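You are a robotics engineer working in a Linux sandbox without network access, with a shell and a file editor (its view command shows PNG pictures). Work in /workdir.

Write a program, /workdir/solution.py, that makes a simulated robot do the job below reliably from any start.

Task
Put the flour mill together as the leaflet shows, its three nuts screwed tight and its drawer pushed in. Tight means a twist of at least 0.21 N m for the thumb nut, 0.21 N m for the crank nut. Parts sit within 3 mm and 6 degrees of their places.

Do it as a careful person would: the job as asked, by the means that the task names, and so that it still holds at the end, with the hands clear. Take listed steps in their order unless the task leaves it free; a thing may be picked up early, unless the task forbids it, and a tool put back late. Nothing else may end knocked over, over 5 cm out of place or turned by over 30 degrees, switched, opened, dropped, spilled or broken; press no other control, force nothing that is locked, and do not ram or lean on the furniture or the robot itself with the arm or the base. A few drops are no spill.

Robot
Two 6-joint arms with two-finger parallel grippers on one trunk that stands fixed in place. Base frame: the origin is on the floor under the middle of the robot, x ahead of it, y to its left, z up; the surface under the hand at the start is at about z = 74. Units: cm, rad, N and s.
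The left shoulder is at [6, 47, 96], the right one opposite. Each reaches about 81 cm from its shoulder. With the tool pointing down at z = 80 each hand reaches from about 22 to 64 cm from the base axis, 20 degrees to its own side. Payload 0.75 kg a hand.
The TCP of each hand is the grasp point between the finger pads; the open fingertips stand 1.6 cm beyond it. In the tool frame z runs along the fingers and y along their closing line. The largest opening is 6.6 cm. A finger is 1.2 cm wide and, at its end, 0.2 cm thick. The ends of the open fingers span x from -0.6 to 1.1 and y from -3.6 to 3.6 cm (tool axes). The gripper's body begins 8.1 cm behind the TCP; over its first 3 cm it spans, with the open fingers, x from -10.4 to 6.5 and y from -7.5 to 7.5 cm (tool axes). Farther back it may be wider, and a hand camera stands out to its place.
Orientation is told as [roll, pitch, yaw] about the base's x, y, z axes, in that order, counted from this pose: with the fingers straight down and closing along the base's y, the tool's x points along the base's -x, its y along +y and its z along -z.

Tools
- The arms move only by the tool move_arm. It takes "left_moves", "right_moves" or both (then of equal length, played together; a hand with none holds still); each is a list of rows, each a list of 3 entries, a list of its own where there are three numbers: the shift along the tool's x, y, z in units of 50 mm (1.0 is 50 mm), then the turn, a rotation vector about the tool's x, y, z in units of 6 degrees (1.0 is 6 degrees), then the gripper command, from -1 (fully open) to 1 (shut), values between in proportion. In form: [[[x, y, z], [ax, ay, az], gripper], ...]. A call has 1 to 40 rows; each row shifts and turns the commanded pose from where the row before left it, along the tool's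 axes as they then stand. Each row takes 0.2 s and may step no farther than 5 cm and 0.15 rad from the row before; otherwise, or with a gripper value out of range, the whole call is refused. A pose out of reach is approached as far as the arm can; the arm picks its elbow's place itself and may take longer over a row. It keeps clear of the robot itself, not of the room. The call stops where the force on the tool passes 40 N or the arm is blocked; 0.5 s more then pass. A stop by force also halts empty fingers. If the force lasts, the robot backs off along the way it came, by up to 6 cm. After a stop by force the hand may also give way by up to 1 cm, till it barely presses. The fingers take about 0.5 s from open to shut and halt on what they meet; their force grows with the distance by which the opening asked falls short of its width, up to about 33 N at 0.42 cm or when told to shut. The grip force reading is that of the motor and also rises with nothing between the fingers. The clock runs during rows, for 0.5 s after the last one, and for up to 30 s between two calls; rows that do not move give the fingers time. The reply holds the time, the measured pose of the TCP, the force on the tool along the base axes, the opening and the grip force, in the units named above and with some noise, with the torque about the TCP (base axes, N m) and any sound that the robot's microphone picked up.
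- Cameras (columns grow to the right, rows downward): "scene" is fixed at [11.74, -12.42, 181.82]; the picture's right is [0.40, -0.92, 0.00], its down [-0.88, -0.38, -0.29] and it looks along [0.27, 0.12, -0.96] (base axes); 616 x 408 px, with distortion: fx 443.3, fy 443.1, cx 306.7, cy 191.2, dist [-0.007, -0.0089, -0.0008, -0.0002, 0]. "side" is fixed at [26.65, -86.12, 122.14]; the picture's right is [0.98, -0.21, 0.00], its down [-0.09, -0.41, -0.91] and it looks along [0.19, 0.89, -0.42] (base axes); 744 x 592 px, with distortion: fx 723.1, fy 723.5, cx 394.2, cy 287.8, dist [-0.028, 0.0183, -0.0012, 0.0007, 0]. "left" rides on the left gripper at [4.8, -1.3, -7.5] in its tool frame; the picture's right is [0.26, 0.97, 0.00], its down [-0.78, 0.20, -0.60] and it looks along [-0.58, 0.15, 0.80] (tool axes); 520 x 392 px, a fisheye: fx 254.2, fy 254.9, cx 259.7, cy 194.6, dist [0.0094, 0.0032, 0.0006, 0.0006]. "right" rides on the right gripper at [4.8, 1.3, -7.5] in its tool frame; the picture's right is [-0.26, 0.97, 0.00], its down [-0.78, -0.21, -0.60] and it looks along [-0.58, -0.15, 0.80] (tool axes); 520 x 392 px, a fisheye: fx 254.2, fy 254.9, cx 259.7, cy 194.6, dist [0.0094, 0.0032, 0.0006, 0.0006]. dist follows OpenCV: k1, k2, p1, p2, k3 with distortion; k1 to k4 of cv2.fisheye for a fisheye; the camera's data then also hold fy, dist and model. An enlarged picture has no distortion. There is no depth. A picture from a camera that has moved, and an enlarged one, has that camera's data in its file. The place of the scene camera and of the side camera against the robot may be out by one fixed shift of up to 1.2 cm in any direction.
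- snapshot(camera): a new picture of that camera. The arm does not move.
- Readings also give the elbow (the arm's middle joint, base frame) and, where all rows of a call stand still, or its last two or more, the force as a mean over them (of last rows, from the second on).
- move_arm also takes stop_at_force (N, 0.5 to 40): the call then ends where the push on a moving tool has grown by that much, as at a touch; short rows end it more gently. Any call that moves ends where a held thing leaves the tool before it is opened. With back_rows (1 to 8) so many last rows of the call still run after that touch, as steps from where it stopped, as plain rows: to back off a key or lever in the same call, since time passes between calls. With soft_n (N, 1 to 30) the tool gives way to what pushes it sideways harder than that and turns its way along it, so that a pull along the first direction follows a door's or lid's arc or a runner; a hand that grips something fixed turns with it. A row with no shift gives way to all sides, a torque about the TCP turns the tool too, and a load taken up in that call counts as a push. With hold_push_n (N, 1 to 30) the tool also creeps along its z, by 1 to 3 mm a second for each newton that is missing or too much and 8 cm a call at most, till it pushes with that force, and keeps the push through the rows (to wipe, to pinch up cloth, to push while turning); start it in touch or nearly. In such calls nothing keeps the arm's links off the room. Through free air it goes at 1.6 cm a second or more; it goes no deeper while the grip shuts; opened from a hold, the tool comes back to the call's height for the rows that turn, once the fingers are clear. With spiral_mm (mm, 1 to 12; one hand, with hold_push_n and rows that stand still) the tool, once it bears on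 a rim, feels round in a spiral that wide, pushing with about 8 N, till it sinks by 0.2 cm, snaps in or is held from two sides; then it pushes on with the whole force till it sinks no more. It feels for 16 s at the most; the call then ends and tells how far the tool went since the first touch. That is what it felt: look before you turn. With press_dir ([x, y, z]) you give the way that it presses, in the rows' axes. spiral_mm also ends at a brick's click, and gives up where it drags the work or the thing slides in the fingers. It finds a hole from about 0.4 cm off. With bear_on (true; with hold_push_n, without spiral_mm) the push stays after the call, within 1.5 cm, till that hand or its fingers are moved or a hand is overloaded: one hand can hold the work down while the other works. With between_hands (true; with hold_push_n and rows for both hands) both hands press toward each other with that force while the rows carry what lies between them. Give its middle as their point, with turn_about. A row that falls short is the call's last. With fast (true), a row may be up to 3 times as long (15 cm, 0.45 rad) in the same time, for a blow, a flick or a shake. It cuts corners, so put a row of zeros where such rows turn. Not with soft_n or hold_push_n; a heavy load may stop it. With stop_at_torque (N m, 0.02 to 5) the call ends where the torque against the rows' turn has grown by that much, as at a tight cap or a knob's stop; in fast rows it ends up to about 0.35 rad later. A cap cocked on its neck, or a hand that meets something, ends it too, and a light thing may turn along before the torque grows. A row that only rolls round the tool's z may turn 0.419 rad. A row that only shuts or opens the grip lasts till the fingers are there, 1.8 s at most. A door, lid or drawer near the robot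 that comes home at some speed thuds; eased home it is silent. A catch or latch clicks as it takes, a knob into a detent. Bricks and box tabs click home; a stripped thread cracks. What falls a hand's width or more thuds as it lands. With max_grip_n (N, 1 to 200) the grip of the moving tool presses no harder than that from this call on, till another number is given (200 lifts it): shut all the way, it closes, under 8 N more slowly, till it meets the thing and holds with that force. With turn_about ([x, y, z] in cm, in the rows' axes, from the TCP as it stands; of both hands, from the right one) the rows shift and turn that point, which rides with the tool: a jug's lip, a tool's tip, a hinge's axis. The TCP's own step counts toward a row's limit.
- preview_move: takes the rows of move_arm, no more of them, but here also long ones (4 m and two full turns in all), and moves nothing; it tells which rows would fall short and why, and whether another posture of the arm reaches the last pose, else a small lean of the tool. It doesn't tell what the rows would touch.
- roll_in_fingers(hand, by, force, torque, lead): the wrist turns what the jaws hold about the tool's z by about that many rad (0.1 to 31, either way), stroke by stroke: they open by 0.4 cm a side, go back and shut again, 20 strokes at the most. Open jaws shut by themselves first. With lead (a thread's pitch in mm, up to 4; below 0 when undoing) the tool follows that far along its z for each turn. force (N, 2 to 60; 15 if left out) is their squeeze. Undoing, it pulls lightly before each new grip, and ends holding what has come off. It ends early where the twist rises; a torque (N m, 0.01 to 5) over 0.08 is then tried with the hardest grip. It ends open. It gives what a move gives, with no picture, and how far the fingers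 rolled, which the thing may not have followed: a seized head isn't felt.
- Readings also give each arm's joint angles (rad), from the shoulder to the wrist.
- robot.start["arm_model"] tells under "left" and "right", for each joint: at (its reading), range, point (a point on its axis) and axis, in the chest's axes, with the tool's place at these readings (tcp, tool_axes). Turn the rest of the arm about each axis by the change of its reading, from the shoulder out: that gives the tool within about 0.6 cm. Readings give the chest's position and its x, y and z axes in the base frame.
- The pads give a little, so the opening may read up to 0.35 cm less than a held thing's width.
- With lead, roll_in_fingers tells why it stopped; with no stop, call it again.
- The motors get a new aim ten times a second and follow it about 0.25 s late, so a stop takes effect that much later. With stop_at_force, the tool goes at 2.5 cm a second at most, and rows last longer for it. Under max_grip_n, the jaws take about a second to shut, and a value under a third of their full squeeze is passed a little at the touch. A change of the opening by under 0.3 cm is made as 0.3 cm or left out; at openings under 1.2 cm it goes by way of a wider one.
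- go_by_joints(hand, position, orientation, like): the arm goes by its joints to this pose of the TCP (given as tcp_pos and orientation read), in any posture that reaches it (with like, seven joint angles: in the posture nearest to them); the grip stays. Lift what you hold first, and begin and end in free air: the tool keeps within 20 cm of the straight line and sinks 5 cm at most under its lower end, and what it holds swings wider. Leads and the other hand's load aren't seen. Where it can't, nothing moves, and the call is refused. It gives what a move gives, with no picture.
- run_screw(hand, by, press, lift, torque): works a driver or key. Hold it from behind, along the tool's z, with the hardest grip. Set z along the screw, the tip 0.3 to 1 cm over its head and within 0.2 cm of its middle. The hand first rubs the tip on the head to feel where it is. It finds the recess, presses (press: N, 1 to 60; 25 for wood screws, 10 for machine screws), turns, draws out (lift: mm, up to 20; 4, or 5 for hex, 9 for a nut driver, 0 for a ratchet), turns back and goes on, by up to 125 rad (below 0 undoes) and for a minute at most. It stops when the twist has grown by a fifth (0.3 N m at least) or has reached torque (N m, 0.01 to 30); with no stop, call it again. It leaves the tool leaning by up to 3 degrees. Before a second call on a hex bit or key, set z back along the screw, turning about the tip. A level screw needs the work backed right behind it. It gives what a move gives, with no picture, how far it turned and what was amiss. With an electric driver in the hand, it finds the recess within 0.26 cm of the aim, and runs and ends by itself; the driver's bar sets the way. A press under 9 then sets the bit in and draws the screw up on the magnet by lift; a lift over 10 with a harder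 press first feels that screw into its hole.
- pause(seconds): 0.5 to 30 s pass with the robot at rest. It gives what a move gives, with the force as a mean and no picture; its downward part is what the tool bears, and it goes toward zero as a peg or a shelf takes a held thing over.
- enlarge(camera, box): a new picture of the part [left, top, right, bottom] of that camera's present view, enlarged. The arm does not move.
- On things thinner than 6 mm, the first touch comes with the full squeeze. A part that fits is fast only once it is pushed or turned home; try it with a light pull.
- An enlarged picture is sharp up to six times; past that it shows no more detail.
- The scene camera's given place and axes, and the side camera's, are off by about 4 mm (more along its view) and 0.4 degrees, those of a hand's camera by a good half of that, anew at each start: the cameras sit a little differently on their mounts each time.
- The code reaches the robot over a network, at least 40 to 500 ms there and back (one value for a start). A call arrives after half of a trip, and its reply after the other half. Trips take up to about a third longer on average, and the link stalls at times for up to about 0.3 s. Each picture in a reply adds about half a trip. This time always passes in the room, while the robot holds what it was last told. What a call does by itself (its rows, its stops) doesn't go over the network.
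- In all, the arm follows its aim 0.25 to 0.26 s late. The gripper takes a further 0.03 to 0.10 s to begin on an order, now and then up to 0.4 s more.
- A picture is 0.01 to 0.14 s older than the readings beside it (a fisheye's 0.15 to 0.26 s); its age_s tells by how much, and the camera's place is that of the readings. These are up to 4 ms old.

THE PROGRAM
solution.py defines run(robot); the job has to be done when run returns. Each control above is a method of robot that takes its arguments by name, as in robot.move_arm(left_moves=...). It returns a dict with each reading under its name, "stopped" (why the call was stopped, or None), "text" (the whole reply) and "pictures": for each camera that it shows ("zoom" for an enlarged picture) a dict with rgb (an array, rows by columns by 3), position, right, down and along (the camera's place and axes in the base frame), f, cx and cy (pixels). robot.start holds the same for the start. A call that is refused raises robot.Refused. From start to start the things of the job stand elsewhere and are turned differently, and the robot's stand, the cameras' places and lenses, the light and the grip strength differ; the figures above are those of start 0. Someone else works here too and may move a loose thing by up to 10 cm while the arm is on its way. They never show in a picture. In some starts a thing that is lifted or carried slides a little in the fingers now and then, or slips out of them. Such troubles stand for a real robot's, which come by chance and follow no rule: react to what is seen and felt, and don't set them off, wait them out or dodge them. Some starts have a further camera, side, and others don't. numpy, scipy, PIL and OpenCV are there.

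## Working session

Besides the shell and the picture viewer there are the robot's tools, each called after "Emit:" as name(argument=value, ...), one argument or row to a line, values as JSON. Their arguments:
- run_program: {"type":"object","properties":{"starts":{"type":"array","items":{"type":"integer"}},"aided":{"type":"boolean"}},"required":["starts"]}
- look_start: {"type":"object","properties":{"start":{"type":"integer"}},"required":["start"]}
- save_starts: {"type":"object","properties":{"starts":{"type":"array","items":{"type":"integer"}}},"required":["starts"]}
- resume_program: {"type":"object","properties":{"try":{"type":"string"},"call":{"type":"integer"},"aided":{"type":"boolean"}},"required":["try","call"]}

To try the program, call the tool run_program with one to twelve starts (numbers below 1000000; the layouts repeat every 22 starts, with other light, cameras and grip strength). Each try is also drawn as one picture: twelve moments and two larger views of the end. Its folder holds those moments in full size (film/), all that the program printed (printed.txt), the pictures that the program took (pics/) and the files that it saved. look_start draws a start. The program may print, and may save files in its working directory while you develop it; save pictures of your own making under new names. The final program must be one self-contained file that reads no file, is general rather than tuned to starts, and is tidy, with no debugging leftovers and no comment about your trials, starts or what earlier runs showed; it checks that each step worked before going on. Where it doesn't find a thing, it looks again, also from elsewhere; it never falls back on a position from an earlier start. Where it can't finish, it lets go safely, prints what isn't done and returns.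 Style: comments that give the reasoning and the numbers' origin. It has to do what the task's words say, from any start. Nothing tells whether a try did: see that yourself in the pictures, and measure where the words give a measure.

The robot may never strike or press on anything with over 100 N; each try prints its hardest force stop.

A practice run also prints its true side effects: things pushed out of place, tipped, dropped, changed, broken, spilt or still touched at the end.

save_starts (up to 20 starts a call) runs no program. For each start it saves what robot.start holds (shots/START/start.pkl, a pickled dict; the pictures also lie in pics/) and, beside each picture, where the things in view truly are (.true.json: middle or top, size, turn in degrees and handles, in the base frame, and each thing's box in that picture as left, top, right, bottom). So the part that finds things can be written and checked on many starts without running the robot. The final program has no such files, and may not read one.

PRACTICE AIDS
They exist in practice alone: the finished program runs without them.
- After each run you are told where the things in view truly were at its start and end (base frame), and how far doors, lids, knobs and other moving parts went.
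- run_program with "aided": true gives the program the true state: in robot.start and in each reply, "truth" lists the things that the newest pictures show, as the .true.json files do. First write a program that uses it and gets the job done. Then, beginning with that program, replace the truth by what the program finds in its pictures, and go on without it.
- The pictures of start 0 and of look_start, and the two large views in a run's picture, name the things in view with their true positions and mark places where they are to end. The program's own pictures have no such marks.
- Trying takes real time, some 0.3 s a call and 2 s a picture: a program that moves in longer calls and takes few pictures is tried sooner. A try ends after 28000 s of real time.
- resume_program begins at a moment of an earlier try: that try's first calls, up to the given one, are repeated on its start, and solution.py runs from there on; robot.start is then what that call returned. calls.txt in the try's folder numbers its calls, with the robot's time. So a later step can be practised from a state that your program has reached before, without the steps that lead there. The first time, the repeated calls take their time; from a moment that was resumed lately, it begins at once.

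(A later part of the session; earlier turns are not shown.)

Emit:
run_program(
  starts=[44,45,47,50,51,52,53,57],
  aided=true,
)

```text
start 44: the program ran to its end; ended at 653 s after 339 calls; force stops 0; side effects: none; picture: runs/049_start44/film.png
truly, at the start (base frame, cm): flour mill base middle [46.5, -2.0, 83.5], turned -92.0 degrees; flour drawer middle [38.0, -36.5, 76.2], turned 87.0 degrees; bushing middle [46.3, 39.1, 76.9], turned -93.0 degrees; bushing middle [46.0, 33.1, 76.9], turned -93.0 degrees; spindle middle [52.5, 22.8, 82.1], turned -93.0 degrees; cone burr middle [45.1, 25.7, 77.6], turned -93.0 degrees; burr housing middle [29.4, -10.7, 76.3], turned -30.0 degrees; hopper middle [39.7, -24.7, 76.6], turned -153.0 degrees; spacer middle [53.8, 38.8, 80.4], turned -93.0 degrees; spacer middle [53.5, 32.8, 80.4], turned -93.0 degrees; bridge bar middle [38.5, 33.5, 77.2], turned -93.0 degrees; crank middle [48.8, -26.3, 76.9], turned 87.0 degrees; thumb nut middle [34.8, 11.6, 74.7], turned 65.0 degrees; thumb nut middle [30.4, 1.7, 74.7], turned -32.0 degrees; crank nut middle [38.4, 21.5, 77.3], turned 87.0 degrees; mill parts board middle [45.9, 30.1, 76.0], turned -93.0 degrees
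truly, at the end (base frame, cm): flour mill base middle [46.5, -2.0, 83.5], turned -92.0 degrees; flour drawer middle [38.0, -36.5, 76.2], turned 87.0 degrees; bushing middle [46.3, 39.1, 76.9], turned -93.0 degrees; bushing middle [46.6, -2.0, 80.7], turned -153.0 degrees; spindle middle [46.6, -2.0, 87.6], turned -134.0 degrees; cone burr middle [46.6, -2.0, 83.8], turned -134.0 degrees; burr housing middle [46.5, -1.9, 83.1], turned 88.0 degrees; hopper middle [39.7, -24.7, 76.6], turned -153.0 degrees; spacer middle [53.8, 38.8, 80.4], turned -93.0 degrees; spacer middle [34.1, -3.9, 78.4], turned -146.0 degrees; bridge bar middle [38.5, 33.5, 77.2], turned -93.0 degrees; crank middle [48.8, -26.3, 76.9], turned 87.0 degrees; thumb nut middle [34.8, 11.6, 74.7], turned 65.0 degrees; thumb nut middle [30.4, 1.7, 74.7], turned -32.0 degrees; crank nut middle [38.4, 21.5, 77.3], turned 87.0 degrees; pusher middle [36.1, -63.8, 79.6], turned -90.0 degrees
0. ] 0.08s
   fit 309 board     sc f1382 sup 0.59 odd 0.1 n  515 d [ 0. -0. -0.  0. -0.  0.] 0.07s
   fit 310 leaflet   sc f 860 sup 0.81 odd 1.3 n  726 d [ 0.  -0.2  0.2 -0.1  0.  -0. ] 0.08s
   fit 311 drawer    sc f2527 sup 0.65 odd 0.5 n 1113 d [-0.  -0.  -0.2  0.  -0.   0. ] 0.09s
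   fit 312 crank     sc f2537 sup 0.62 odd 0.3 n  486 d [ 0.  -0.  -0.1 -0.  -0.   0. ] 0.06s
   fit 313 hopper    sc f2534 sup 0.73 odd 0.4 n  884 d [ 0. -0. -0.  0. -0.  0.] 0.08s
   fit 314 bridge    sc f2540 sup 0.71 odd 0.5 n  556 d [ 0.  -0.   0.1  0.   0.  -0. ] 0.05s
   fit 315 crank nut sc f2544 sup 0.81 odd 0.2 n  100 d [-0.  0. -0. -0.  0. -0.] 0.02s
   fit 316 spacer    sc f2537 sup 0.61 odd 0.3 n  180 d [ 0. -0. -0. -0. -0.  0.] 0.02s
   fit 317 bushing   sc f2540 sup 0.66 odd 0.1 n  269 d [ 0.  0.  0.  0.  0. -0.] 0.03s
   fit 318 thumb nut sc f2544 sup 0.62 odd 0.3 n  256 d [-0. -0. -0.  0. -0. -0.] 0.04s
   fit 319 thumb nut sc f2540 sup 0.56 odd 0.2 n  257 d [ 0. -0.  0.  0. -0.  0.] 0.05s
   fit 321 mill      sc f1802 sup 0.66 odd 2.9 n  758 d [  5.2 -12.2  -3.4  -0.5  -0.1  -0.3] 0.18s
    guess base [45.3  -1.57 74.  ] 88 score 0.189 merit 0.66 colour 0.66 n 758
!! the base is not where it was call 324 clock 626.6
      truth: spacer [46.0, -7.8, 100.0] yaw -148.0 tilt 1
Stopped: the base is not where it was. Not done: first spacer, second spacer, hopper, bridge, upper bushing, first thumb nut, second thumb nut, crank, crank nut, drawer.
   fit 327 crank     ri f 254 sup 0.65 odd 0.8 n  122 d [ 0.1  0.4 -1.3  0.1 -0.1  0. ] 0.05s
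   fit 327 hopper    ri f 254 sup 0.66 odd 0.8 n  368 d [ 0.5 -0.6 -0.2 -0.   0.   0.1] 0.03s
   fit 327 thumb nut ri f 254 sup 0.61 odd 2.0 n   51 d [-1.1  0.9  1.5  0.2  0.   0. ] 0.01s
   fit 327 thumb nut ri f 254 sup 0.69 odd 0.9 n   52 d [0.1 2.5 0.4 0.1 0.  0.2] 0.01s
   fit 328 spacer    ri f 458 sup 0.54 odd 3.2 n  218 d [-0.  -0.2  0.1 -0.2 -0.2  0.3] 0.04s
   fit 328 spacer    ri f 458 sup 0.66 odd 0.7 n  217 d [-0.1 -0.7  0.2 -0.7 -0.3  0.1] 0.07s
      sink 0.72 -> 0.42 push 0 [-0.02  0.01  0.42] [ 0.12  0.29 -0.06] [0.4, 0.8, 2.0]
      sink 0.42 -> 0.12 push 0 [-0.05 -0.01  0.18] [ 0.11  0.29 -0.07] [0.2, 2.0, 2.6]
      sink 0.18 -> -0.12 push 0 [0.04 0.06 0.17] [-0.16  0.13  0.47] [-3.3, -7.9, 6.5]
   fit 336 spacer    ri f 577 sup 0.76 odd 1.2 n  219 d [-0.4 -1.1 -0.5  0.1 -1.3 -0.3] 0.09s
   fit 337 spacer    ri f 575 sup 0.69 odd 0.9 n  221 d [-0.3  0.1  0.5  0.1 -0.   0.7] 0.08s
calls 339 clock 652.4 cpu 186

start 45: the program ran to its end; ended at 318 s after 167 calls; force stops 0; side effects: none; picture: runs/049_start45/film.png
truly, at the start (base frame, cm): flour mill base middle [47.1, 3.9, 83.5], turned -89.0 degrees; flour drawer middle [44.0, -38.8, 76.2], turned -135.0 degrees; bushing middle [42.9, 41.7, 76.9], turned -100.0 degrees; bushing middle [41.8, 35.8, 76.9], turned -100.0 degrees; spindle middle [47.0, 24.8, 82.1], turned -100.0 degrees; cone burr middle [40.0, 28.5, 77.6], turned -100.0 degrees; burr housing middle [31.1, -22.8, 76.3], turned -43.0 degrees; hopper middle [31.6, -8.6, 76.6], turned 73.0 degrees; spacer middle [50.2, 40.4, 80.4], turned -100.0 degrees; spacer middle [49.2, 34.5, 80.4], turned -100.0 degrees; bridge bar middle [34.4, 37.2, 77.2], turned -100.0 degrees; crank middle [44.9, -22.5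, 76.9], turned 71.0 degrees; thumb nut middle [50.8, -11.6, 74.7], turned 104.0 degrees; thumb nut middle [31.7, 4.8, 74.7], turned 103.0 degrees; crank nut middle [32.8, 25.2, 77.3], turned 80.0 degrees; flour mill leaflet middle [64.9, -17.0, 87.3], turned -90.0 degrees
truly, at the end (base frame, cm): flour mill base middle [47.1, 3.9, 83.5], turned -89.0 degrees; flour drawer middle [44.0, -38.8, 76.2], turned -135.0 degrees; bushing middle [47.1, 3.9, 80.7], turned 0.0 degrees; bushing middle [41.8, 35.8, 76.9], turned -100.0 degrees; spindle middle [47.2, 3.9, 87.6], turned -133.0 degrees; cone burr middle [47.2, 3.9, 83.8], turned 138.0 degrees; burr housing middle [31.1, -22.8, 76.3], turned -43.0 degrees; hopper middle [31.6, -8.6, 76.6], turned 73.0 degrees; spacer middle [50.2, 40.4, 80.4], turned -100.0 degrees; spacer middle [49.2, 34.5, 80.4], turned -100.0 degrees; bridge bar middle [34.4, 37.2, 77.2], turned -100.0 degrees; crank middle [44.9, -22.5, 76.9], turned 71.0 degrees; thumb nut middle [50.8, -11.6, 74.7], turned 104.0 degrees; thumb nut middle [31.7, 4.8, 74.7], turned 103.0 degrees; crank nut middle [32.8, 25.2, 77.3], turned 80.0 degrees; pusher middle [36.1, -58.8, 79.6], turned -90.0 degrees
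4.52 push 0 [ 0.15 -0.05  4.84] [-0.06 -0.56  0.21] [0.3, -0.9, 1.0]
      sink 4.84 -> 3.34 push 0 [ 0.15 -0.01  3.52] [ 0.14 -0.49  0.1 ] [0.1, -1.7, 1.0]
      sink 3.52 -> 3.20 push 0 [ 0.07 -0.    3.27] [ 0.19 -0.22  0.06] [-3.5, 8.0, -0.6]
   fit 152 burr      le f 652 sup 0.54 odd 0.3 n  275 d [-0.  -0.1  0.  -0.1  0.   0. ] 0.11s
   fit 152 mill      le f 652 sup 0.75 odd 4.4 n  154 d [-0.1  0.9 -1.  -0.3  0.1 -0.1] 0.06s
   fit 152 spindle   le f 652 sup 0.49 odd 0.6 n  156 d [ 0.1  0.  -0.2 -0.  -0.   0.1] 0.04s
      over [ 0.06 -0.2   3.18] [ 0.22 -0.63  0.05]
      over [ 0.04 -0.13  2.96] [ 0.32 -0.47  0.08]
      sink 2.96 -> 2.66 push 0 [ 0.04 -0.1   2.82] [ 0.36 -0.45  0.13] [-4.7, 6.4, -0.6]
      sink 2.82 -> 2.52 push 0 [ 0.09 -0.1   2.78] [ 0.27 -0.53  0.26] [-1.7, 1.7, 0.9]
      sink 2.78 -> 2.48 push 2 [-0.04 -0.28  2.43] [-0.58 -0.05  0.39] [-0.1, -1.4, 1.6]
      sink 2.43 -> 2.13 push 2 [-0.08 -0.18  2.07] [-0.66  0.08  0.23] [0.2, -0.4, 1.2]
      sink 2.07 -> 0.57 push 0 [ 0.1  -0.1   0.89] [-0.27 -0.31  0.1 ] [-0.1, 0.0, 2.9]
      sink 0.89 -> 0.10 push 0 [ 0.11 -0.1   0.4 ] [-0.18 -0.29 -0.29] [-1.0, -0.2, 1.7]
      sink 0.40 -> 0.10 push 0 [ 0.08 -0.08  0.33] [-0.16 -0.36 -0.13] [0.2, -1.9, 1.4]
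   seat [-0.01 -0.07  0.04] [-0.35 -0.23  0.33]
   fit 166 mill      le f 858 sup 0.59 odd 2.9 n  153 d [-0.6 -0.4  0.3  0.1  0.  -0.2] 0.14s
   fit 166 burr      le f 858 sup 0.58 odd 1.0 n  298 d [ 0.8  0.7  0.   0.8  0.5 -0.1] 0.07s
   check cone burr 0.1 -0.0 0.04 0.5 47
      truth: cone burr [47.2, 3.9, 83.8] yaw 138.0 tilt 0
##### burr housing clock 281.9 cpu 82
== saved 166 burr_housing clock 281.9
!! no hand can get at the housing call 166 clock 281.9
burr housing: no hand can get at the housing; trying again
!! no hand can get at the housing call 166 clock 281.9
burr housing: no hand can get at the housing; trying again
!! no hand can get at the housing call 166 clock 281.9
burr housing: no hand can get at the housing; trying again
!! no hand can get at the housing call 166 clock 281.9
burr housing: no hand can get at the housing; trying again
!! no hand can get at the housing call 166 clock 281.9
burr housing: no hand can get at the housing; trying again
!! no hand can get at the housing call 166 clock 281.9
Stopped: no hand can get at the housing. Not done: burr housing, first spacer, second spacer, hopper, bridge, upper bushing, first thumb nut, second thumb nut, crank, crank nut, drawer.
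calls 167 clock 318.3 cpu 150

start 47: the program ran to its end; ended at 477 s after 301 calls; force stops 0; side effects: none; picture: runs/049_start47/film.png
truly, at the start (base frame, cm): flour mill base middle [46.1, 8.0, 83.5], turned -90.0 degrees; flour drawer middle [33.8, -29.2, 76.2], turned 43.0 degrees; bushing middle [45.1, 49.3, 76.9], turned -89.0 degrees; bushing middle [45.2, 43.3, 76.9], turned -89.0 degrees; spindle middle [52.5, 33.5, 82.1], turned -89.0 degrees; cone burr middle [44.9, 35.8, 77.6], turned -89.0 degrees; burr housing middle [30.2, -12.7, 76.3], turned 111.0 degrees; hopper middle [44.6, -12.4, 76.6], turned -64.0 degrees; spacer middle [52.6, 49.5, 80.4], turned -89.0 degrees; spacer middle [52.7, 43.5, 80.4], turned -89.0 degrees; bridge bar middle [37.7, 43.2, 77.2], turned -89.0 degrees; crank middle [49.1, -27.1, 76.9], turned 113.0 degrees; thumb nut middle [27.8, 7.3, 74.7], turned -85.0 degrees; thumb nut middle [34.7, 1.7, 74.7], turned 141.0 degrees; crank nut middle [38.5, 31.2, 77.3], turned 91.0 degrees; mill parts board middle [45.3, 40.3, 76.0], turned -89.0 degrees
truly, at the end (base frame, cm): flour mill base middle [46.1, 8.0, 83.5], turned -90.0 degrees; flour drawer middle [33.8, -29.2, 76.2], turned 43.0 degrees; bushing middle [46.1, 8.0, 80.7], turned 2.0 degrees; bushing middle [45.2, 43.3, 76.9], turned -89.0 degrees; spindle middle [46.2, 8.0, 87.6], turned -133.0 degrees; cone burr middle [46.2, 8.0, 83.8], turned 137.0 degrees; burr housing middle [27.1, -5.1, 76.3], turned 88.0 degrees; hopper middle [44.6, -12.4, 76.6], turned -64.0 degrees; spacer middle [52.6, 49.5, 80.4], turned -89.0 degrees; spacer middle [52.7, 43.5, 80.4], turned -89.0 degrees; bridge bar middle [37.7, 43.2,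 77.2], turned -89.0 degrees; crank middle [49.1, -27.1, 76.9], turned 113.0 degrees; thumb nut middle [27.8, 7.3, 74.7], turned -85.0 degrees; thumb nut middle [34.7, 1.7, 74.7], turned 141.0 degrees; crank nut middle [38.5, 31.2, 77.3], turned 91.0 degrees; pusher middle [36.1, -53.8, 79.6], turned -90.0 degrees
0.62 odd 0.6 n  793 d [ 0.   0.1 -0.   0.  -0.  -0. ] 0.12s
   fit 282 board     sc f2491 sup 0.55 odd 0.3 n  683 d [-0.  0.  0. -0.  0. -0.] 0.08s
   fit 283 leaflet   sc f1779 sup 0.70 odd 0.4 n 1062 d [ 0.1 -0.   0.   0.  -0.  -0. ] 0.09s
   fit 284 drawer    sc f3477 sup 0.69 odd 0.5 n 1104 d [ 0.  -0.  -0.1  0.   0.  -0. ] 0.10s
   fit 285 crank     sc f3477 sup 0.70 odd 0.1 n  491 d [-0.  0. -0.  0. -0. -0.] 0.05s
   fit 286 hopper    sc f3482 sup 0.69 odd 0.3 n  899 d [-0.   0.   0.1 -0.   0.   0. ] 0.11s
   fit 287 bridge    sc f3477 sup 0.82 odd 0.3 n  569 d [ 0.  -0.   0.1  0.   0.   0. ] 0.07s
   fit 288 crank nut sc f3482 sup 0.81 odd 0.1 n  114 d [ 0. -0.  0. -0.  0.  0.] 0.04s
   fit 289 spacer    sc f3482 sup 0.62 odd 0.2 n  162 d [-0. -0. -0. -0.  0.  0.] 0.04s
   fit 290 spacer    sc f3482 sup 0.61 odd 0.3 n  163 d [-0.  -0.  -0.  -0.   0.   0.1] 0.04s
   fit 291 bushing   sc f3477 sup 0.67 odd 0.1 n  259 d [ 0.  -0.   0.  -0.   0.   0.1] 0.04s
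   fit 292 thumb nut sc f3482 sup 0.59 odd 0.2 n  260 d [-0.   0.   0.   0.  -0.  -0.2] 0.02s
   fit 293 thumb nut sc f3482 sup 0.57 odd 0.2 n  259 d [ 0.   0.   0.  -0.  -0.  -0.2] 0.03s
   fit 295 housing   sc f3482 sup 0.75 odd 1.2 n  739 d [-1.9  2.7  5.3 -0.  -0.2  1.1] 0.11s
    guess housing [28.34 -5.57 74.  ] 87 score 0.248 merit 0.75 colour 0.71 n 739
  take housing left (90, 42) -1.75 180 0
   fit 299 mill      le f 254 sup 0.60 odd 1.6 n  470 d [-0.6 -0.7 -1.5 -0.1 -0.1  0.1] 0.11s
   fit 299 housing   le f 254 sup 0.17 odd 1.4 n  518 d [-0.2  0.5  0.4 -0.1 -0.  -0. ] 0.05s
   fit 299 housing   le f 254 sup 0.23 odd 1.9 n  525 d [ 3.2 -1.3 -0.6  0.1  0.1 -2.9] 0.07s
   fit 299 drawer    le f 254 sup 0.52 odd 2.0 n  256 d [-1.3  0.4  1.2 -0.1  0.1 -0. ] 0.03s
   fit 299 hopper    le f 254 sup 0.56 odd 1.0 n  208 d [ 0.1 -0.2 -0.1 -0.  -0.   0. ] 0.04s
   fit 299 thumb nut le f 254 sup 0.05 odd 0.8 n  116 d [ 0.1  0.2  0.3  0.   0.1 -0.1] 0.02s
   fit 299 thumb nut le f 254 sup 0.14 odd 1.2 n  112 d [ 2.   3.   0.1 -0.   0.  -0.2] 0.02s
   fit 299 thumb nut le f 254 sup 0.46 odd 0.8 n  100 d [ 0.  -0.1 -0.2 -0.  -0.   0. ] 0.02s
   fit 300 housing   le f 376 sup 0.19 odd 3.9 n  668 d [ 1.2 -0.1 -0.6  0.2 -0.   0.2] 0.14s
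!! the housing is not where it was call 300 clock 468.5
Stopped: the housing is not where it was. Not done: burr housing, first spacer, second spacer, hopper, bridge, upper bushing, first thumb nut, second thumb nut, crank, crank nut, drawer.
calls 301 clock 476.5 cpu 176

start 50: the program ran to its end; ended at 673 s after 447 calls; force stops 0; side effects: none; picture: runs/049_start50/film.png
truly, at the start (base frame, cm): flour mill base middle [46.8, -6.4, 83.5], turned -90.0 degrees; flour drawer middle [33.1, -39.6, 76.2], turned 108.0 degrees; bushing middle [39.0, 29.6, 76.9], turned -84.0 degrees; bushing middle [39.6, 23.6, 76.9], turned -84.0 degrees; spindle middle [47.5, 14.4, 82.1], turned -84.0 degrees; cone burr middle [39.8, 16.1, 77.6], turned -84.0 degrees; burr housing middle [34.6, -15.2, 76.3], turned -93.0 degrees; hopper middle [45.8, -26.3, 76.6], turned 178.0 degrees; spacer middle [46.4, 30.3, 80.4], turned -84.0 degrees; spacer middle [47.0, 24.4, 80.4], turned -84.0 degrees; bridge bar middle [32.1, 22.9, 77.2], turned -84.0 degrees; crank middle [46.7, -40.9, 76.9], turned 43.0 degrees; thumb nut middle [32.1, -2.0, 74.7], turned 102.0 degrees; thumb nut middle [35.6, -26.7, 74.7], turned -29.0 degrees; crank nut middle [33.8, 11.0, 77.3], turned 96.0 degrees; mill parts board middle [39.9, 20.6, 76.0], turned -84.0 degrees
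truly, at the end (base frame, cm): flour mill base middle [46.8, -6.4, 83.5], turned -90.0 degrees; flour drawer middle [33.1, -39.6, 76.2], turned 108.0 degrees; bushing middle [46.8, -6.3, 80.7], turned -128.0 degrees; bushing middle [39.6, 23.6, 76.9], turned -84.0 degrees; spindle middle [46.9, -6.3, 87.6], turned -136.0 degrees; cone burr middle [46.9, -6.3, 83.8], turned -137.0 degrees; burr housing middle [46.8, -6.3, 83.1], turned -90.0 degrees; hopper middle [45.8, -26.3, 76.6], turned 178.0 degrees; spacer middle [46.4, 30.3, 80.4], turned -84.0 degrees; spacer middle [33.4, 2.9, 78.4], turned 75.0 degrees; bridge bar middle [32.1, 22.9, 77.2], turned -84.0 degrees; crank middle [46.7, -40.9, 76.9], turned 43.0 degrees; thumb nut middle [32.1, -2.0, 74.7], turned 102.0 degrees; thumb nut middle [35.6, -26.7, 74.7], turned -29.0 degrees; crank nut middle [33.8, 11.0, 77.3], turned 96.0 degrees; pusher middle [44.1, -68.8, 79.6], turned -90.0 degrees
dd 0.1 n  135 d [-0.   0.   0.   0.   0.  -0.1] 0.04s
   fit 423 bushing   sc f3477 sup 0.69 odd 0.1 n  268 d [ 0.  -0.   0.  -0.  -0.  -0.1] 0.05s
   fit 424 thumb nut sc f3477 sup 0.64 odd 0.1 n  257 d [ 0.  0.  0. -0.  0.  0.] 0.05s
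   fit 425 thumb nut sc f3482 sup 0.65 odd 0.1 n  258 d [ 0.  0.  0.  0.  0. -0.] 0.04s
   fit 427 mill      sc f2190 sup 0.64 odd 1.2 n  780 d [ 1.6 -2.9  0.3  0.3  0.3 -2.4] 0.17s
    guess base [47.08 -6.41 74.  ] 92 score 0.241 merit 0.64 colour 0.47 n 780
   fit 428 mill      sc f2341 sup 0.64 odd 3.6 n  778 d [ 2.4 -2.4  0.8  0.1  0.4 13.7] 0.19s
    guess base [47.08 -6.41 74.  ] 76 score 0.148 merit 0.64 colour 0.48 n 778
   fit 431 leaflet   ri f 254 sup 0.45 odd 1.1 n  214 d [-1.  -0.2 -0.4  0.   0.1  0.1] 0.05s
   fit 431 leaflet   ri f 254 sup 0.49 odd 1.7 n  213 d [-3.9 -3.4  0.1 -0.1  0.   1.3] 0.10s
   fit 431 hopper    ri f 254 sup 0.51 odd 2.1 n   91 d [ 0.2 -1.   0.6 -0.1  0.1  0.1] 0.03s
!! the base is not where it was call 431 clock 648.6
Stopped: the base is not where it was. Not done: first spacer, second spacer, hopper, bridge, upper bushing, first thumb nut, second thumb nut, crank, crank nut, drawer.
   fit 434 board     ri f 254 sup 0.67 odd 5.1 n  165 d [ 4.3  0.8 -0.1  0.2  0.   0.2] 0.10s
   fit 434 bridge    ri f 254 sup 0.67 odd 1.4 n   33 d [-0.1  0.9  0.6 -0.  -0.  -0.1] 0.02s
   fit 434 hopper    ri f 254 sup 0.52 odd 0.7 n  269 d [ 0.   0.  -0.7  0.1  0.   0. ] 0.04s
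   fit 434 spacer    ri f 254 sup 0.64 odd 0.5 n   49 d [-0.1 -0.3  0.   0.   0.  -0. ] 0.02s
   fit 434 crank nut ri f 254 sup 0.76 odd 1.0 n   94 d [ 0.4  0.   0.2 -0.   0.   0.1] 0.02s
   fit 434 bushing   ri f 254 sup 0.62 odd 0.6 n   97 d [ 0.  -0.   0.2  0.   0.   0. ] 0.02s
   fit 434 thumb nut ri f 254 sup 0.60 odd 2.0 n  200 d [-0.1 -0.4  0.6  0.   0.2 -0. ] 0.03s
   fit 435 spacer    ri f 453 sup 0.69 odd 2.3 n  216 d [-0.2  0.   0.1 -0.   0.2  1.2] 0.02s
      sink 0.65 -> 0.35 push 0 [-0.01  0.03  0.47] [ 0.24 -0.19  0.04] [2.4, 4.7, -0.1]
      sink 0.47 -> 0.17 push 0 [-0.01 -0.11  0.22] [ 0.47 -0.29 -0.21] [0.4, 4.3, 0.9]
      sink 0.22 -> -0.08 push 0 [ 0.03 -0.02 -0.04] [ 0.86 -0.48  0.16] [-0.1, 2.1, 2.3]
      sink -0.04 -> -0.34 push 0 [ 0.06  0.05 -0.04] [ 0.59 -0.43  0.44] [-3.5, -9.7, 3.2]
   fit 444 spacer    ri f 565 sup 0.69 odd 0.7 n  219 d [ 0.   0.3  0.5 -0.6 -0.7  0.3] 0.04s
   fit 445 spacer    ri f 565 sup 0.67 odd 1.1 n  219 d [-0.5  0.  -0.4  0.  -0.1  1.2] 0.04s
calls 447 clock 672.5 cpu 224

start 51: the program ran to its end; ended at 594 s after 349 calls; force stops 0; side effects: none; picture: runs/049_start51/film.png
truly, at the start (base frame, cm): flour mill base middle [47.3, 8.7, 83.5], turned -89.0 degrees; flour drawer middle [39.5, -24.0, 76.2], turned -168.0 degrees; bushing middle [42.7, 42.7, 76.9], turned -82.0 degrees; bushing middle [43.6, 36.8, 76.9], turned -82.0 degrees; spindle middle [51.9, 27.8, 82.1], turned -82.0 degrees; cone burr middle [44.1, 29.3, 77.6], turned -82.0 degrees; burr housing middle [29.0, -12.0, 76.3], turned -95.0 degrees; hopper middle [40.2, -7.5, 76.6], turned 95.0 degrees; spacer middle [50.2, 43.8, 80.4], turned -82.0 degrees; spacer middle [51.0, 37.8, 80.4], turned -82.0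 degrees; bridge bar middle [36.1, 35.8, 77.2], turned -82.0 degrees; crank middle [33.7, -37.3, 76.9], turned 151.0 degrees; thumb nut middle [30.3, 6.5, 74.7], turned 153.0 degrees; thumb nut middle [34.5, 13.1, 74.7], turned -78.0 degrees; crank nut middle [38.3, 23.9, 77.3], turned 98.0 degrees; mill parts board middle [44.0, 33.8, 76.0], turned -82.0 degrees
truly, at the end (base frame, cm): flour mill base middle [43.1, 8.6, 83.5], turned -59.0 degrees; flour drawer middle [39.5, -24.0, 76.2], turned -168.0 degrees; bushing middle [42.7, 42.7, 76.9], turned -82.0 degrees; bushing middle [43.2, 8.6, 80.7], turned -118.0 degrees; spindle middle [43.2, 8.6, 87.6], turned -131.0 degrees; cone burr middle [43.2, 8.7, 83.8], turned -131.0 degrees; burr housing middle [29.0, -12.0, 76.3], turned -95.0 degrees; hopper middle [40.2, -7.5, 76.6], turned 95.0 degrees; spacer middle [50.2, 43.8, 80.4], turned -82.0 degrees; spacer middle [51.0, 37.8, 80.4], turned -82.0 degrees; bridge bar middle [36.1, 35.8, 77.2], turned -82.0 degrees; crank middle [33.7, -37.3, 76.9], turned 151.0 degrees; thumb nut middle [30.3, 6.5, 74.7], turned 153.0 degrees; thumb nut middle [30.9, 15.0, 74.7], turned -72.0 degrees; crank nut middle [38.3, 23.9, 77.3], turned 98.0 degrees; pusher middle [36.1, -53.8, 79.6], turned -90.0 degrees
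75 d [-0.   0.2 -0.  -0.   0.  -0. ] 0.02s
   fit 308 housing   le f 351 sup 0.59 odd 0.9 n  664 d [-0.1 -0.   0.1 -0.  -0.  -0. ] 0.08s
   fit 311 housing   le f 397 sup 0.74 odd 1.0 n  662 d [-0.1  0.2  0.1  0.1  0.   0. ] 0.08s
!! the fingers missed the housing call 318 clock 552.7
burr housing: the fingers missed the housing; trying again
  take housing left (90, 42) -2.15 0 0
   fit 322 mill      le f 254 sup 0.60 odd 0.5 n  206 d [ 0.1  0.1 -0.2 -0.  -0.  -0. ] 0.10s
   fit 322 housing   le f 254 sup 0.57 odd 1.3 n  548 d [ 0.3 -0.2 -0.1 -0.   0.   0. ] 0.06s
   fit 322 drawer    le f 254 sup 0.59 odd 0.6 n  147 d [-0.3  0.1 -0.1 -0.  -0.   0. ] 0.03s
   fit 322 crank     le f 254 sup 0.55 odd 0.7 n  108 d [-0.   0.   0.2  0.   0.   0. ] 0.02s
   fit 322 hopper    le f 254 sup 0.65 odd 0.5 n  362 d [ 0.  -0.  -0.1 -0.   0.  -0.1] 0.05s
   fit 322 thumb nut le f 254 sup 0.51 odd 0.4 n   96 d [-0.   0.   0.1  0.   0.  -0. ] 0.02s
   fit 322 thumb nut le f 254 sup 0.48 odd 0.3 n   71 d [-0.   0.1 -0.  -0.   0.  -0.3] 0.02s
   fit 323 housing   le f 345 sup 0.56 odd 0.9 n  663 d [-0.   0.   0.1 -0.  -0.   0. ] 0.08s
   fit 326 housing   le f 398 sup 0.73 odd 1.0 n  661 d [-0.2  0.2 -0.   0.   0.  -0. ] 0.04s
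!! the fingers missed the housing call 333 clock 568.9
burr housing: the fingers missed the housing; trying again
  take housing left (90, 42) -2.16 0 0
   fit 337 mill      le f 254 sup 0.59 odd 0.3 n  198 d [ 0.1  0.1  0.   0.   0.  -0. ] 0.09s
   fit 337 housing   le f 254 sup 0.55 odd 1.8 n  545 d [ 0.3 -0.1 -0.2 -0.   0.   0. ] 0.05s
   fit 337 drawer    le f 254 sup 0.57 odd 0.4 n  138 d [-0.   0.1 -0.  -0.  -0.  -0. ] 0.03s
   fit 337 crank     le f 254 sup 0.56 odd 0.9 n  111 d [ 0.1  0.1  0.3  0.   0.  -0. ] 0.02s
   fit 337 hopper    le f 254 sup 0.66 odd 0.5 n  362 d [ 0.  -0.  -0.1 -0.   0.   0.1] 0.05s
   fit 337 thumb nut le f 254 sup 0.55 odd 0.6 n   99 d [-0.1  0.   0.1  0.   0.   0. ] 0.02s
   fit 337 thumb nut le f 254 sup 0.49 odd 0.3 n   75 d [-0.   0.1 -0.  -0.   0.   0.1] 0.02s
   fit 338 housing   le f 350 sup 0.54 odd 0.8 n  666 d [-0.1 -0.   0.   0.  -0.  -0. ] 0.09s
   fit 341 housing   le f 400 sup 0.75 odd 2.2 n  660 d [-0.2  0.4  0.3  0.1  0.   0. ] 0.09s
!! the fingers missed the housing call 348 clock 585.4
Stopped: the fingers missed the housing. Not done: burr housing, first spacer, second spacer, hopper, bridge, upper bushing, first thumb nut, second thumb nut, crank, crank nut, drawer.
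calls 349 clock 593.9 cpu 171

start 52: the program ran to its end; ended at 2134 s after 1236 calls; force stops 0; side effects: none; picture: runs/049_start52/film.png
truly, at the start (base frame, cm): flour mill base middle [45.5, 0.8, 83.5], turned -88.0 degrees; flour drawer middle [31.9, -36.1, 76.2], turned 165.0 degrees; bushing middle [40.7, 38.3, 76.9], turned -94.0 degrees; bushing middle [40.3, 32.3, 76.9], turned -94.0 degrees; spindle middle [46.6, 21.8, 82.1], turned -94.0 degrees; cone burr middle [39.3, 24.8, 77.6], turned -94.0 degrees; burr housing middle [32.0, -17.3, 76.3], turned -93.0 degrees; hopper middle [47.9, -18.8, 76.6], turned 86.0 degrees; spacer middle [48.2, 37.8, 80.4], turned -94.0 degrees; spacer middle [47.8, 31.8, 80.4], turned -94.0 degrees; bridge bar middle [32.8, 32.8, 77.2], turned -94.0 degrees; crank middle [40.3, -31.0, 76.9], turned -83.0 degrees; thumb nut middle [55.4, 12.1, 74.7], turned 133.0 degrees; thumb nut middle [33.4, -2.3, 74.7], turned 103.0 degrees; crank nut middle [32.5, 20.8, 77.3], turned 86.0 degrees; mill parts board middle [40.1, 29.3, 76.0], turned -94.0 degrees
truly, at the end (base frame, cm): flour mill base middle [45.9, 0.9, 83.5], turned -87.0 degrees; flour drawer middle [43.6, 0.8, 77.4], turned -87.0 degrees; bushing middle [45.9, 1.0, 80.7], turned -13.0 degrees; bushing middle [45.8, 0.9, 91.4], turned -39.0 degrees; spindle middle [45.9, 1.0, 87.7], turned -86.0 degrees; cone burr middle [45.8, 1.0, 83.8], turned 92.0 degrees; burr housing middle [45.8, 1.0, 83.1], turned 93.0 degrees; hopper middle [45.9, 1.0, 87.3], turned 123.0 degrees; spacer middle [45.5, 6.6, 86.0], turned -53.0 degrees; spacer middle [46.1, -4.6, 86.0], turned 170.0 degrees; bridge bar middle [45.8, 1.0, 90.9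], turned 93.0 degrees; crank middle [46.3, -4.0, 95.3], turned -85.0 degrees; thumb nut middle [45.6, 6.5, 92.1], turned 108.0 degrees; thumb nut middle [46.2, -4.6, 92.1], turned 175.0 degrees; crank nut middle [45.9, 0.8, 95.7], turned -26.0 degrees; pusher middle [36.1, -58.8, 79.6], turned -90.0 degrees
200 drawer    ri f 311 sup 0.62 odd 1.3 n  786 d [0.3 1.6 0.1 0.  0.1 0.2] 0.08s
   fit 1203 board     ri f 254 sup 0.76 odd 1.6 n   54 d [-0.8 -0.1 -1.8 -0.   0.2  0. ] 0.05s
   fit 1203 mill      ri f 254 sup 0.64 odd 1.5 n  469 d [-0.5 -0.4  0.5  0.1 -0.1  0. ] 0.12s
   fit 1204 drawer    ri f 343 sup 0.36 odd 3.2 n  800 d [-0.1 -0.2 -0.5  0.4  0.3 -0.1] 0.09s
   fit 1204 drawer    ri f 343 sup 0.66 odd 2.4 n  783 d [-0.3 -1.  -2.6 -1.7  0.4  0.2] 0.08s
   fit 1204 mill      ri f 343 sup 0.77 odd 2.0 n  406 d [-0.2  0.7  0.2  0.1  0.  -0. ] 0.07s
  gate 9.5
   fit 1207 drawer    ri f 346 sup 0.65 odd 0.2 n  791 d [ 0.  -0.   0.  -0.  -0.1  0. ] 0.10s
   fit 1207 mill      ri f 346 sup 0.77 odd 0.8 n  357 d [-0.2  0.1  0.1  0.   0.  -0. ] 0.07s
      over [ 0.07 -0.08 10.15] [0.01 0.02 0.31]
      over [-0.12  0.08  9.78] [0.24 0.27 0.35]
      sink 9.78 -> 9.48 push 0 [0.1  0.08 9.46] [ 0.24 -0.02  0.35] [-1.2, -4.7, 1.8]
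      sink 9.46 -> 9.16 push 0 [0.08 0.05 9.21] [0.19 0.13 0.08] [1.1, 0.9, 1.5]
      sink 9.21 -> 7.71 push 0 [-0.05  0.01  7.8 ] [-0.11 -0.24 -0.1 ] [-2.5, -8.9, 1.7]
      sink 7.80 -> 6.30 push 0 [ 0.12 -0.02  6.47] [-0.11 -0.17  0.04] [-3.8, -7.8, 0.9]
      sink 6.47 -> 4.97 push 0 [0.1  0.07 5.03] [-0.11 -0.24 -0.01] [-4.4, -7.8, 2.8]
      sink 5.03 -> 4.30 push 0 [0.1  0.05 4.38] [-0.11 -0.16  0.04] [-4.1, -7.4, 1.8]
   seat [0.1  0.08 4.17] [-0.11 -0.16  0.04]
   fit 1220 mill      ri f 467 sup 0.70 odd 1.1 n  389 d [-0.1  0.5 -0.1  0.1  0.  -0.1] 0.12s
   fit 1220 drawer    ri f 467 sup 0.58 odd 2.8 n  632 d [-0.6 -0.6 -3.2  1.1  0.   0.9] 0.07s
   check drawer 0.06 -0.03 4.26 1.0 1
   fit 1224 board     ri f 254 sup 0.60 odd 1.8 n  141 d [-0.9 -0.7 -0.9 -0.   0.1 -0.1] 0.04s
   fit 1224 mill      ri f 254 sup 0.59 odd 0.5 n  446 d [-0.1 -0.1  0.1  0.   0.   0. ] 0.11s
   fit 1225 mill      ri f 711 sup 0.75 odd 2.5 n  341 d [-0.4  0.6 -0.   0.   0.  -0. ] 0.08s
   fit 1225 drawer    ri f 711 sup 0.61 odd 1.9 n  561 d [ 0.3  0.2 -0.5  0.1  0.1  0.1] 0.11s
   fit 1228 mill      ri f 677 sup 0.80 odd 1.4 n  281 d [-0.3  0.1  0.4  0.   0.   0. ] 0.12s
   fit 1228 drawer    ri f 677 sup 0.66 odd 1.3 n  462 d [ 0.2  0.2 -0.1 -0.  -0.  -0. ] 0.04s
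   fit 1234 mill      ri f 451 sup 0.69 odd 1.1 n  323 d [ 0.2 -0.1 -0.2  0.1 -0.1 -0. ] 0.14s
   fit 1234 drawer    ri f 451 sup 0.45 odd 3.6 n  399 d [-0.  -1.5 -1.3 -1.6  0.1 -0.2] 0.05s
   drawer 2.0 True [-0.   -0.14 -0.13]
The mill is put together.
calls 1236 clock 2133.5 cpu 209

start 53: the program ran to its end; ended at 571 s after 363 calls; force stops 0; side effects: none; picture: runs/049_start53/film.png
truly, at the start (base frame, cm): flour mill base middle [46.2, -5.5, 83.5], turned -90.0 degrees; flour drawer middle [37.5, -50.2, 76.2], turned -98.0 degrees; bushing middle [37.9, 34.5, 76.9], turned -90.0 degrees; bushing middle [37.9, 28.5, 76.9], turned -90.0 degrees; spindle middle [45.0, 18.5, 82.1], turned -90.0 degrees; cone burr middle [37.5, 21.0, 77.6], turned -90.0 degrees; burr housing middle [31.3, -3.7, 76.3], turned 135.0 degrees; hopper middle [46.3, -29.8, 76.6], turned 123.0 degrees; spacer middle [45.4, 34.6, 80.4], turned -90.0 degrees; spacer middle [45.4, 28.6, 80.4], turned -90.0 degrees; bridge bar middle [30.4, 28.4, 77.2], turned -90.0 degrees; crank middle [33.8, -29.9, 76.9], turned 131.0 degrees; thumb nut middle [50.6, -18.5, 74.7], turned -164.0 degrees; thumb nut middle [52.2, 8.0, 74.7], turned 95.0 degrees; crank nut middle [31.0, 16.4, 77.3], turned 90.0 degrees; mill parts board middle [37.9, 25.5, 76.0], turned -90.0 degrees
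truly, at the end (base frame, cm): flour mill base middle [46.2, -5.5, 83.5], turned -90.0 degrees; flour drawer middle [37.5, -50.2, 76.2], turned -98.0 degrees; bushing middle [37.9, 34.5, 76.9], turned -90.0 degrees; bushing middle [46.2, -5.5, 80.7], turned -165.0 degrees; spindle middle [46.2, -5.6, 87.6], turned -138.0 degrees; cone burr middle [46.3, -5.6, 83.8], turned -138.0 degrees; burr housing middle [46.1, -5.5, 83.1], turned 90.0 degrees; hopper middle [46.3, -29.8, 76.6], turned 123.0 degrees; spacer middle [45.4, 34.6, 80.4], turned -90.0 degrees; spacer middle [33.0, 0.4, 78.4], turned 176.0 degrees; bridge bar middle [30.4, 28.4, 77.2], turned -90.0 degrees; crank middle [33.8, -29.9, 76.9], turned 131.0 degrees; thumb nut middle [50.6, -18.5, 74.7], turned -164.0 degrees; thumb nut middle [52.2, 8.0, 74.7], turned 95.0 degrees; crank nut middle [31.0, 16.4, 77.3], turned 90.0 degrees; pusher middle [36.1, -68.8, 79.6], turned -90.0 degrees
336 bushing   sc f3327 sup 0.68 odd 0.1 n  267 d [-0.  0.  0. -0. -0.  0.] 0.05s
   fit 337 thumb nut sc f3331 sup 0.64 odd 0.2 n  251 d [ 0.  -0.   0.  -0.  -0.   0.1] 0.04s
   fit 338 thumb nut sc f3331 sup 0.65 odd 0.3 n  253 d [ 0.   0.   0.   0.  -0.   0.1] 0.04s
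   fit 340 mill      sc f2576 sup 0.65 odd 1.3 n  838 d [ 3.4 -4.5  0.5  0.1 -0.  -2.4] 0.23s
    guess base [46.61 -6.62 74.  ] 92 score 0.226 merit 0.65 colour 0.51 n 838
   fit 341 mill      sc f2138 sup 0.67 odd 3.7 n  841 d [ 3.7 -5.5 -0.4  0.1 -0.  13.7] 0.20s
    guess base [46.41 -6.5  74.  ] 76 score 0.154 merit 0.67 colour 0.48 n 841
   fit 342 mill      sc f2024 sup 0.22 odd 2.5 n  828 d [  1.3   5.6 -11.4  -0.6   0.1   0.4] 0.21s
    guess base [48.68 -4.43 74.  ] 0 score 0.154 merit 0.22 colour 0.59 n 828
   fit 343 mill      sc f2006 sup 0.26 odd 1.7 n  844 d [ 0.3 -5.9  4.1  0.5 -0.2 -1.1] 0.19s
    guess base [47.08 -5.55 74.  ] 4 score 0.140 merit 0.26 colour 0.40 n 844
   fit 344 mill      sc f1952 sup 0.19 odd 1.3 n  790 d [-1.1  2.5 -3.1  0.2  0.3  3.3] 0.19s
    guess base [ 48.83 -10.86  74.  ] 176 score 0.140 merit 0.19 colour 0.58 n 790
!! the base is not where it was call 347 clock 548.8
Stopped: the base is not where it was. Not done: first spacer, second spacer, hopper, bridge, upper bushing, first thumb nut, second thumb nut, crank, crank nut, drawer.
   fit 350 board     le f 254 sup 0.62 odd 1.1 n  173 d [-0.4  0.7 -0.9  0.   0.1  0.1] 0.08s
   fit 350 crank nut le f 254 sup 0.73 odd 1.6 n   41 d [ 0.3 -0.9  0.6 -0.1 -0.   0. ] 0.02s
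   fit 350 thumb nut le f 254 sup 0.25 odd 0.8 n   69 d [ 0.3  0.4 -0.6  0.1  0.   0.1] 0.02s
   fit 350 thumb nut le f 254 sup 0.51 odd 0.3 n   76 d [-0.   0.  -0.1  0.   0.   0. ] 0.02s
   fit 351 spacer    le f 451 sup 0.70 odd 2.6 n  184 d [-0.2  0.1  0.  -0.   0.   1.1] 0.04s
      sink 0.66 -> 0.36 push 0 [-0.03  0.03  0.35] [ 0.66 -0.04  0.07] [-2.0, 8.1, 1.9]
      sink 0.35 -> 0.05 push 0 [ 0.02 -0.13  0.12] [ 0.63 -0.04  0.14] [-1.3, 8.8, 3.4]
      sink 0.12 -> -0.18 push 0 [ 0.02 -0.23 -0.  ] [ 0.17 -0.13  0.13] [-0.2, -2.8, 1.5]
      sink -0.00 -> -0.30 push 0 [ 0.04 -0.24 -0.1 ] [ 0.06 -0.15  0.12] [-0.7, -1.1, 2.7]
      sink -0.10 -> -0.40 push 0 [ 0.08 -0.27 -0.1 ] [ 0.07 -0.34 -0.11] [-1.5, 2.9, 6.4]
   fit 361 spacer    le f 536 sup 0.69 odd 0.5 n  225 d [ 0.1  0.3  0.2  0.1 -0.8 -0.4] 0.10s
   fit 362 spacer    le f 532 sup 0.65 odd 1.7 n  224 d [-0.8 -0.1 -0.9  0.  -0.1  0.4] 0.07s
calls 363 clock 571.0 cpu 193

start 57: the program ran to its end; ended at 1521 s after 874 calls; force stops 0; side effects: none; picture: runs/049_start57/film.png
truly, at the start (base frame, cm): flour mill base middle [46.1, -2.0, 83.5], turned -90.0 degrees; flour drawer middle [35.0, -36.6, 76.2], turned -162.0 degrees; bushing middle [38.8, 39.2, 76.9], turned -90.0 degrees; bushing middle [38.9, 33.2, 76.9], turned -90.0 degrees; spindle middle [45.9, 23.2, 82.1], turned -90.0 degrees; cone burr middle [38.4, 25.7, 77.6], turned -90.0 degrees; burr housing middle [32.5, -12.0, 76.3], turned 117.0 degrees; hopper middle [47.3, -19.3, 76.6], turned -24.0 degrees; spacer middle [46.3, 39.2, 80.4], turned -90.0 degrees; spacer middle [46.4, 33.2, 80.4], turned -90.0 degrees; bridge bar middle [31.4, 33.1, 77.2], turned -90.0 degrees; crank middle [47.9, -45.2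, 76.9], turned -136.0 degrees; thumb nut middle [34.3, 13.2, 74.7], turned 95.0 degrees; thumb nut middle [51.4, 10.8, 74.7], turned 68.0 degrees; crank nut middle [31.9, 21.1, 77.3], turned 90.0 degrees; mill parts board middle [38.9, 30.2, 76.0], turned -90.0 degrees
truly, at the end (base frame, cm): flour mill base middle [48.1, -4.8, 83.5], turned -108.0 degrees; flour drawer middle [35.0, -36.6, 76.2], turned -162.0 degrees; bushing middle [48.1, -4.8, 91.3], turned 86.0 degrees; bushing middle [48.1, -4.8, 80.7], turned -172.0 degrees; spindle middle [48.2, -4.8, 87.6], turned 26.0 degrees; cone burr middle [48.2, -4.8, 83.8], turned 116.0 degrees; burr housing middle [48.1, -4.8, 83.1], turned 72.0 degrees; hopper middle [48.2, -4.8, 87.3], turned -29.0 degrees; spacer middle [49.8, 0.6, 86.0], turned 146.0 degrees; spacer middle [46.4, -10.1, 86.0], turned 133.0 degrees; bridge bar middle [48.1, -4.8, 90.9], turned 72.0 degrees; crank middle [47.9, -45.2, 76.9], turned -136.0 degrees; thumb nut middle [49.8, 0.5, 92.1], turned -96.0 degrees; thumb nut middle [46.4, -10.2, 92.1], turned 39.0 degrees; crank nut middle [31.9, 21.1, 77.3], turned 90.0 degrees; pusher middle [36.1, -63.8, 79.6], turned -90.0 degrees
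.8, 83.1] yaw 79.0 tilt 0
      truth: hopper [47.7, -3.8, 87.3] yaw -22.0 tilt 0
      truth: spacer [48.7, 1.7, 86.0] yaw 153.0 tilt 0
      truth: spacer [46.6, -9.3, 86.0] yaw 140.0 tilt 0
      truth: bridge bar [47.6, -3.8, 90.9] yaw 79.0 tilt 0
      truth: thumb nut [48.7, 1.6, 92.1] yaw -89.0 tilt 0
      truth: thumb nut [46.6, -9.4, 92.1] yaw 46.0 tilt 0
second thumb nut: the right arm was stopped: stopped in row 5 (right hand): the held thing left the tool; the commanded pose is now the measured one; trying again
   fit 854 leaflet   ri f 254 sup 0.75 odd 0.8 n  106 d [-0.1  0.6  0.4  0.1 -0.   0. ] 0.05s
   fit 854 mill      ri f 254 sup 0.28 odd 3.8 n  352 d [ 0.2  0.7 -2.2  0.1 -0.1  0.1] 0.11s
   fit 854 mill      ri f 254 sup 0.55 odd 2.1 n  352 d [ 4.3  2.7 -0.6  0.  -0.1 -3.2] 0.13s
   fit 855 mill      ri f 698 sup 0.51 odd 1.8 n  273 d [ 0.  -0.7 -0.4  0.  -0.1 -0. ] 0.14s
   fit 855 thumb nut ri f 698 sup 0.63 odd 3.2 n  215 d [-0.1 -0.2  0.1  0.1 -0.1  5. ] 0.03s
   swing right [217.5  183.75 150.   116.25  82.5 ] idle [0.07 0.03 0.07 0.1 ]
   fit 864 mill      ri f 569 sup 0.53 odd 0.7 n  241 d [ 0.   0.2 -0.1 -0.1  0.  -0.1] 0.14s
   fit 864 thumb nut ri f 569 sup 0.59 odd 2.0 n  215 d [-0.1 -0.2  0.3  0.1 -0.1 -1.1] 0.03s
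   stroke 0 h -0.06 gap 2.50 twist 0.08
   stroke 0 h -0.06 gap 2.14 twist -0.12
!! the right arm was stopped: stopped in row 5 (right hand): the held thing left the tool; the commanded pose is now the measured one call 871 clock 1512.4
      truth: flour mill base [48.1, -4.8, 83.5] yaw -108.0 tilt 0
      truth: bushing [48.1, -4.8, 91.3] yaw 86.0 tilt 0
      truth: bushing [48.1, -4.8, 80.7] yaw -172.0 tilt 0
      truth: spindle [48.2, -4.8, 87.6] yaw 26.0 tilt 0
      truth: cone burr [48.2, -4.8, 83.8] yaw 116.0 tilt 0
      truth: burr housing [48.1, -4.8, 83.1] yaw 72.0 tilt 0
      truth: hopper [48.2, -4.8, 87.3] yaw -29.0 tilt 0
      truth: spacer [49.8, 0.6, 86.0] yaw 146.0 tilt 0
      truth: spacer [46.4, -10.1, 86.0] yaw 133.0 tilt 0
      truth: bridge bar [48.1, -4.8, 90.9] yaw 72.0 tilt 0
      truth: thumb nut [49.8, 0.5, 92.1] yaw -96.0 tilt 0
      truth: thumb nut [46.4, -10.2, 92.1] yaw 39.0 tilt 0
      truth: flour mill leaflet [65.2, -22.2, 87.3] yaw -90.0 tilt 0
Stopped: the right arm was stopped: stopped in row 5 (right hand): the held thing left the tool; the commanded pose is now the measured one. Not done: second thumb nut, crank, crank nut, drawer.
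calls 874 clock 1520.7 cpu 185
```

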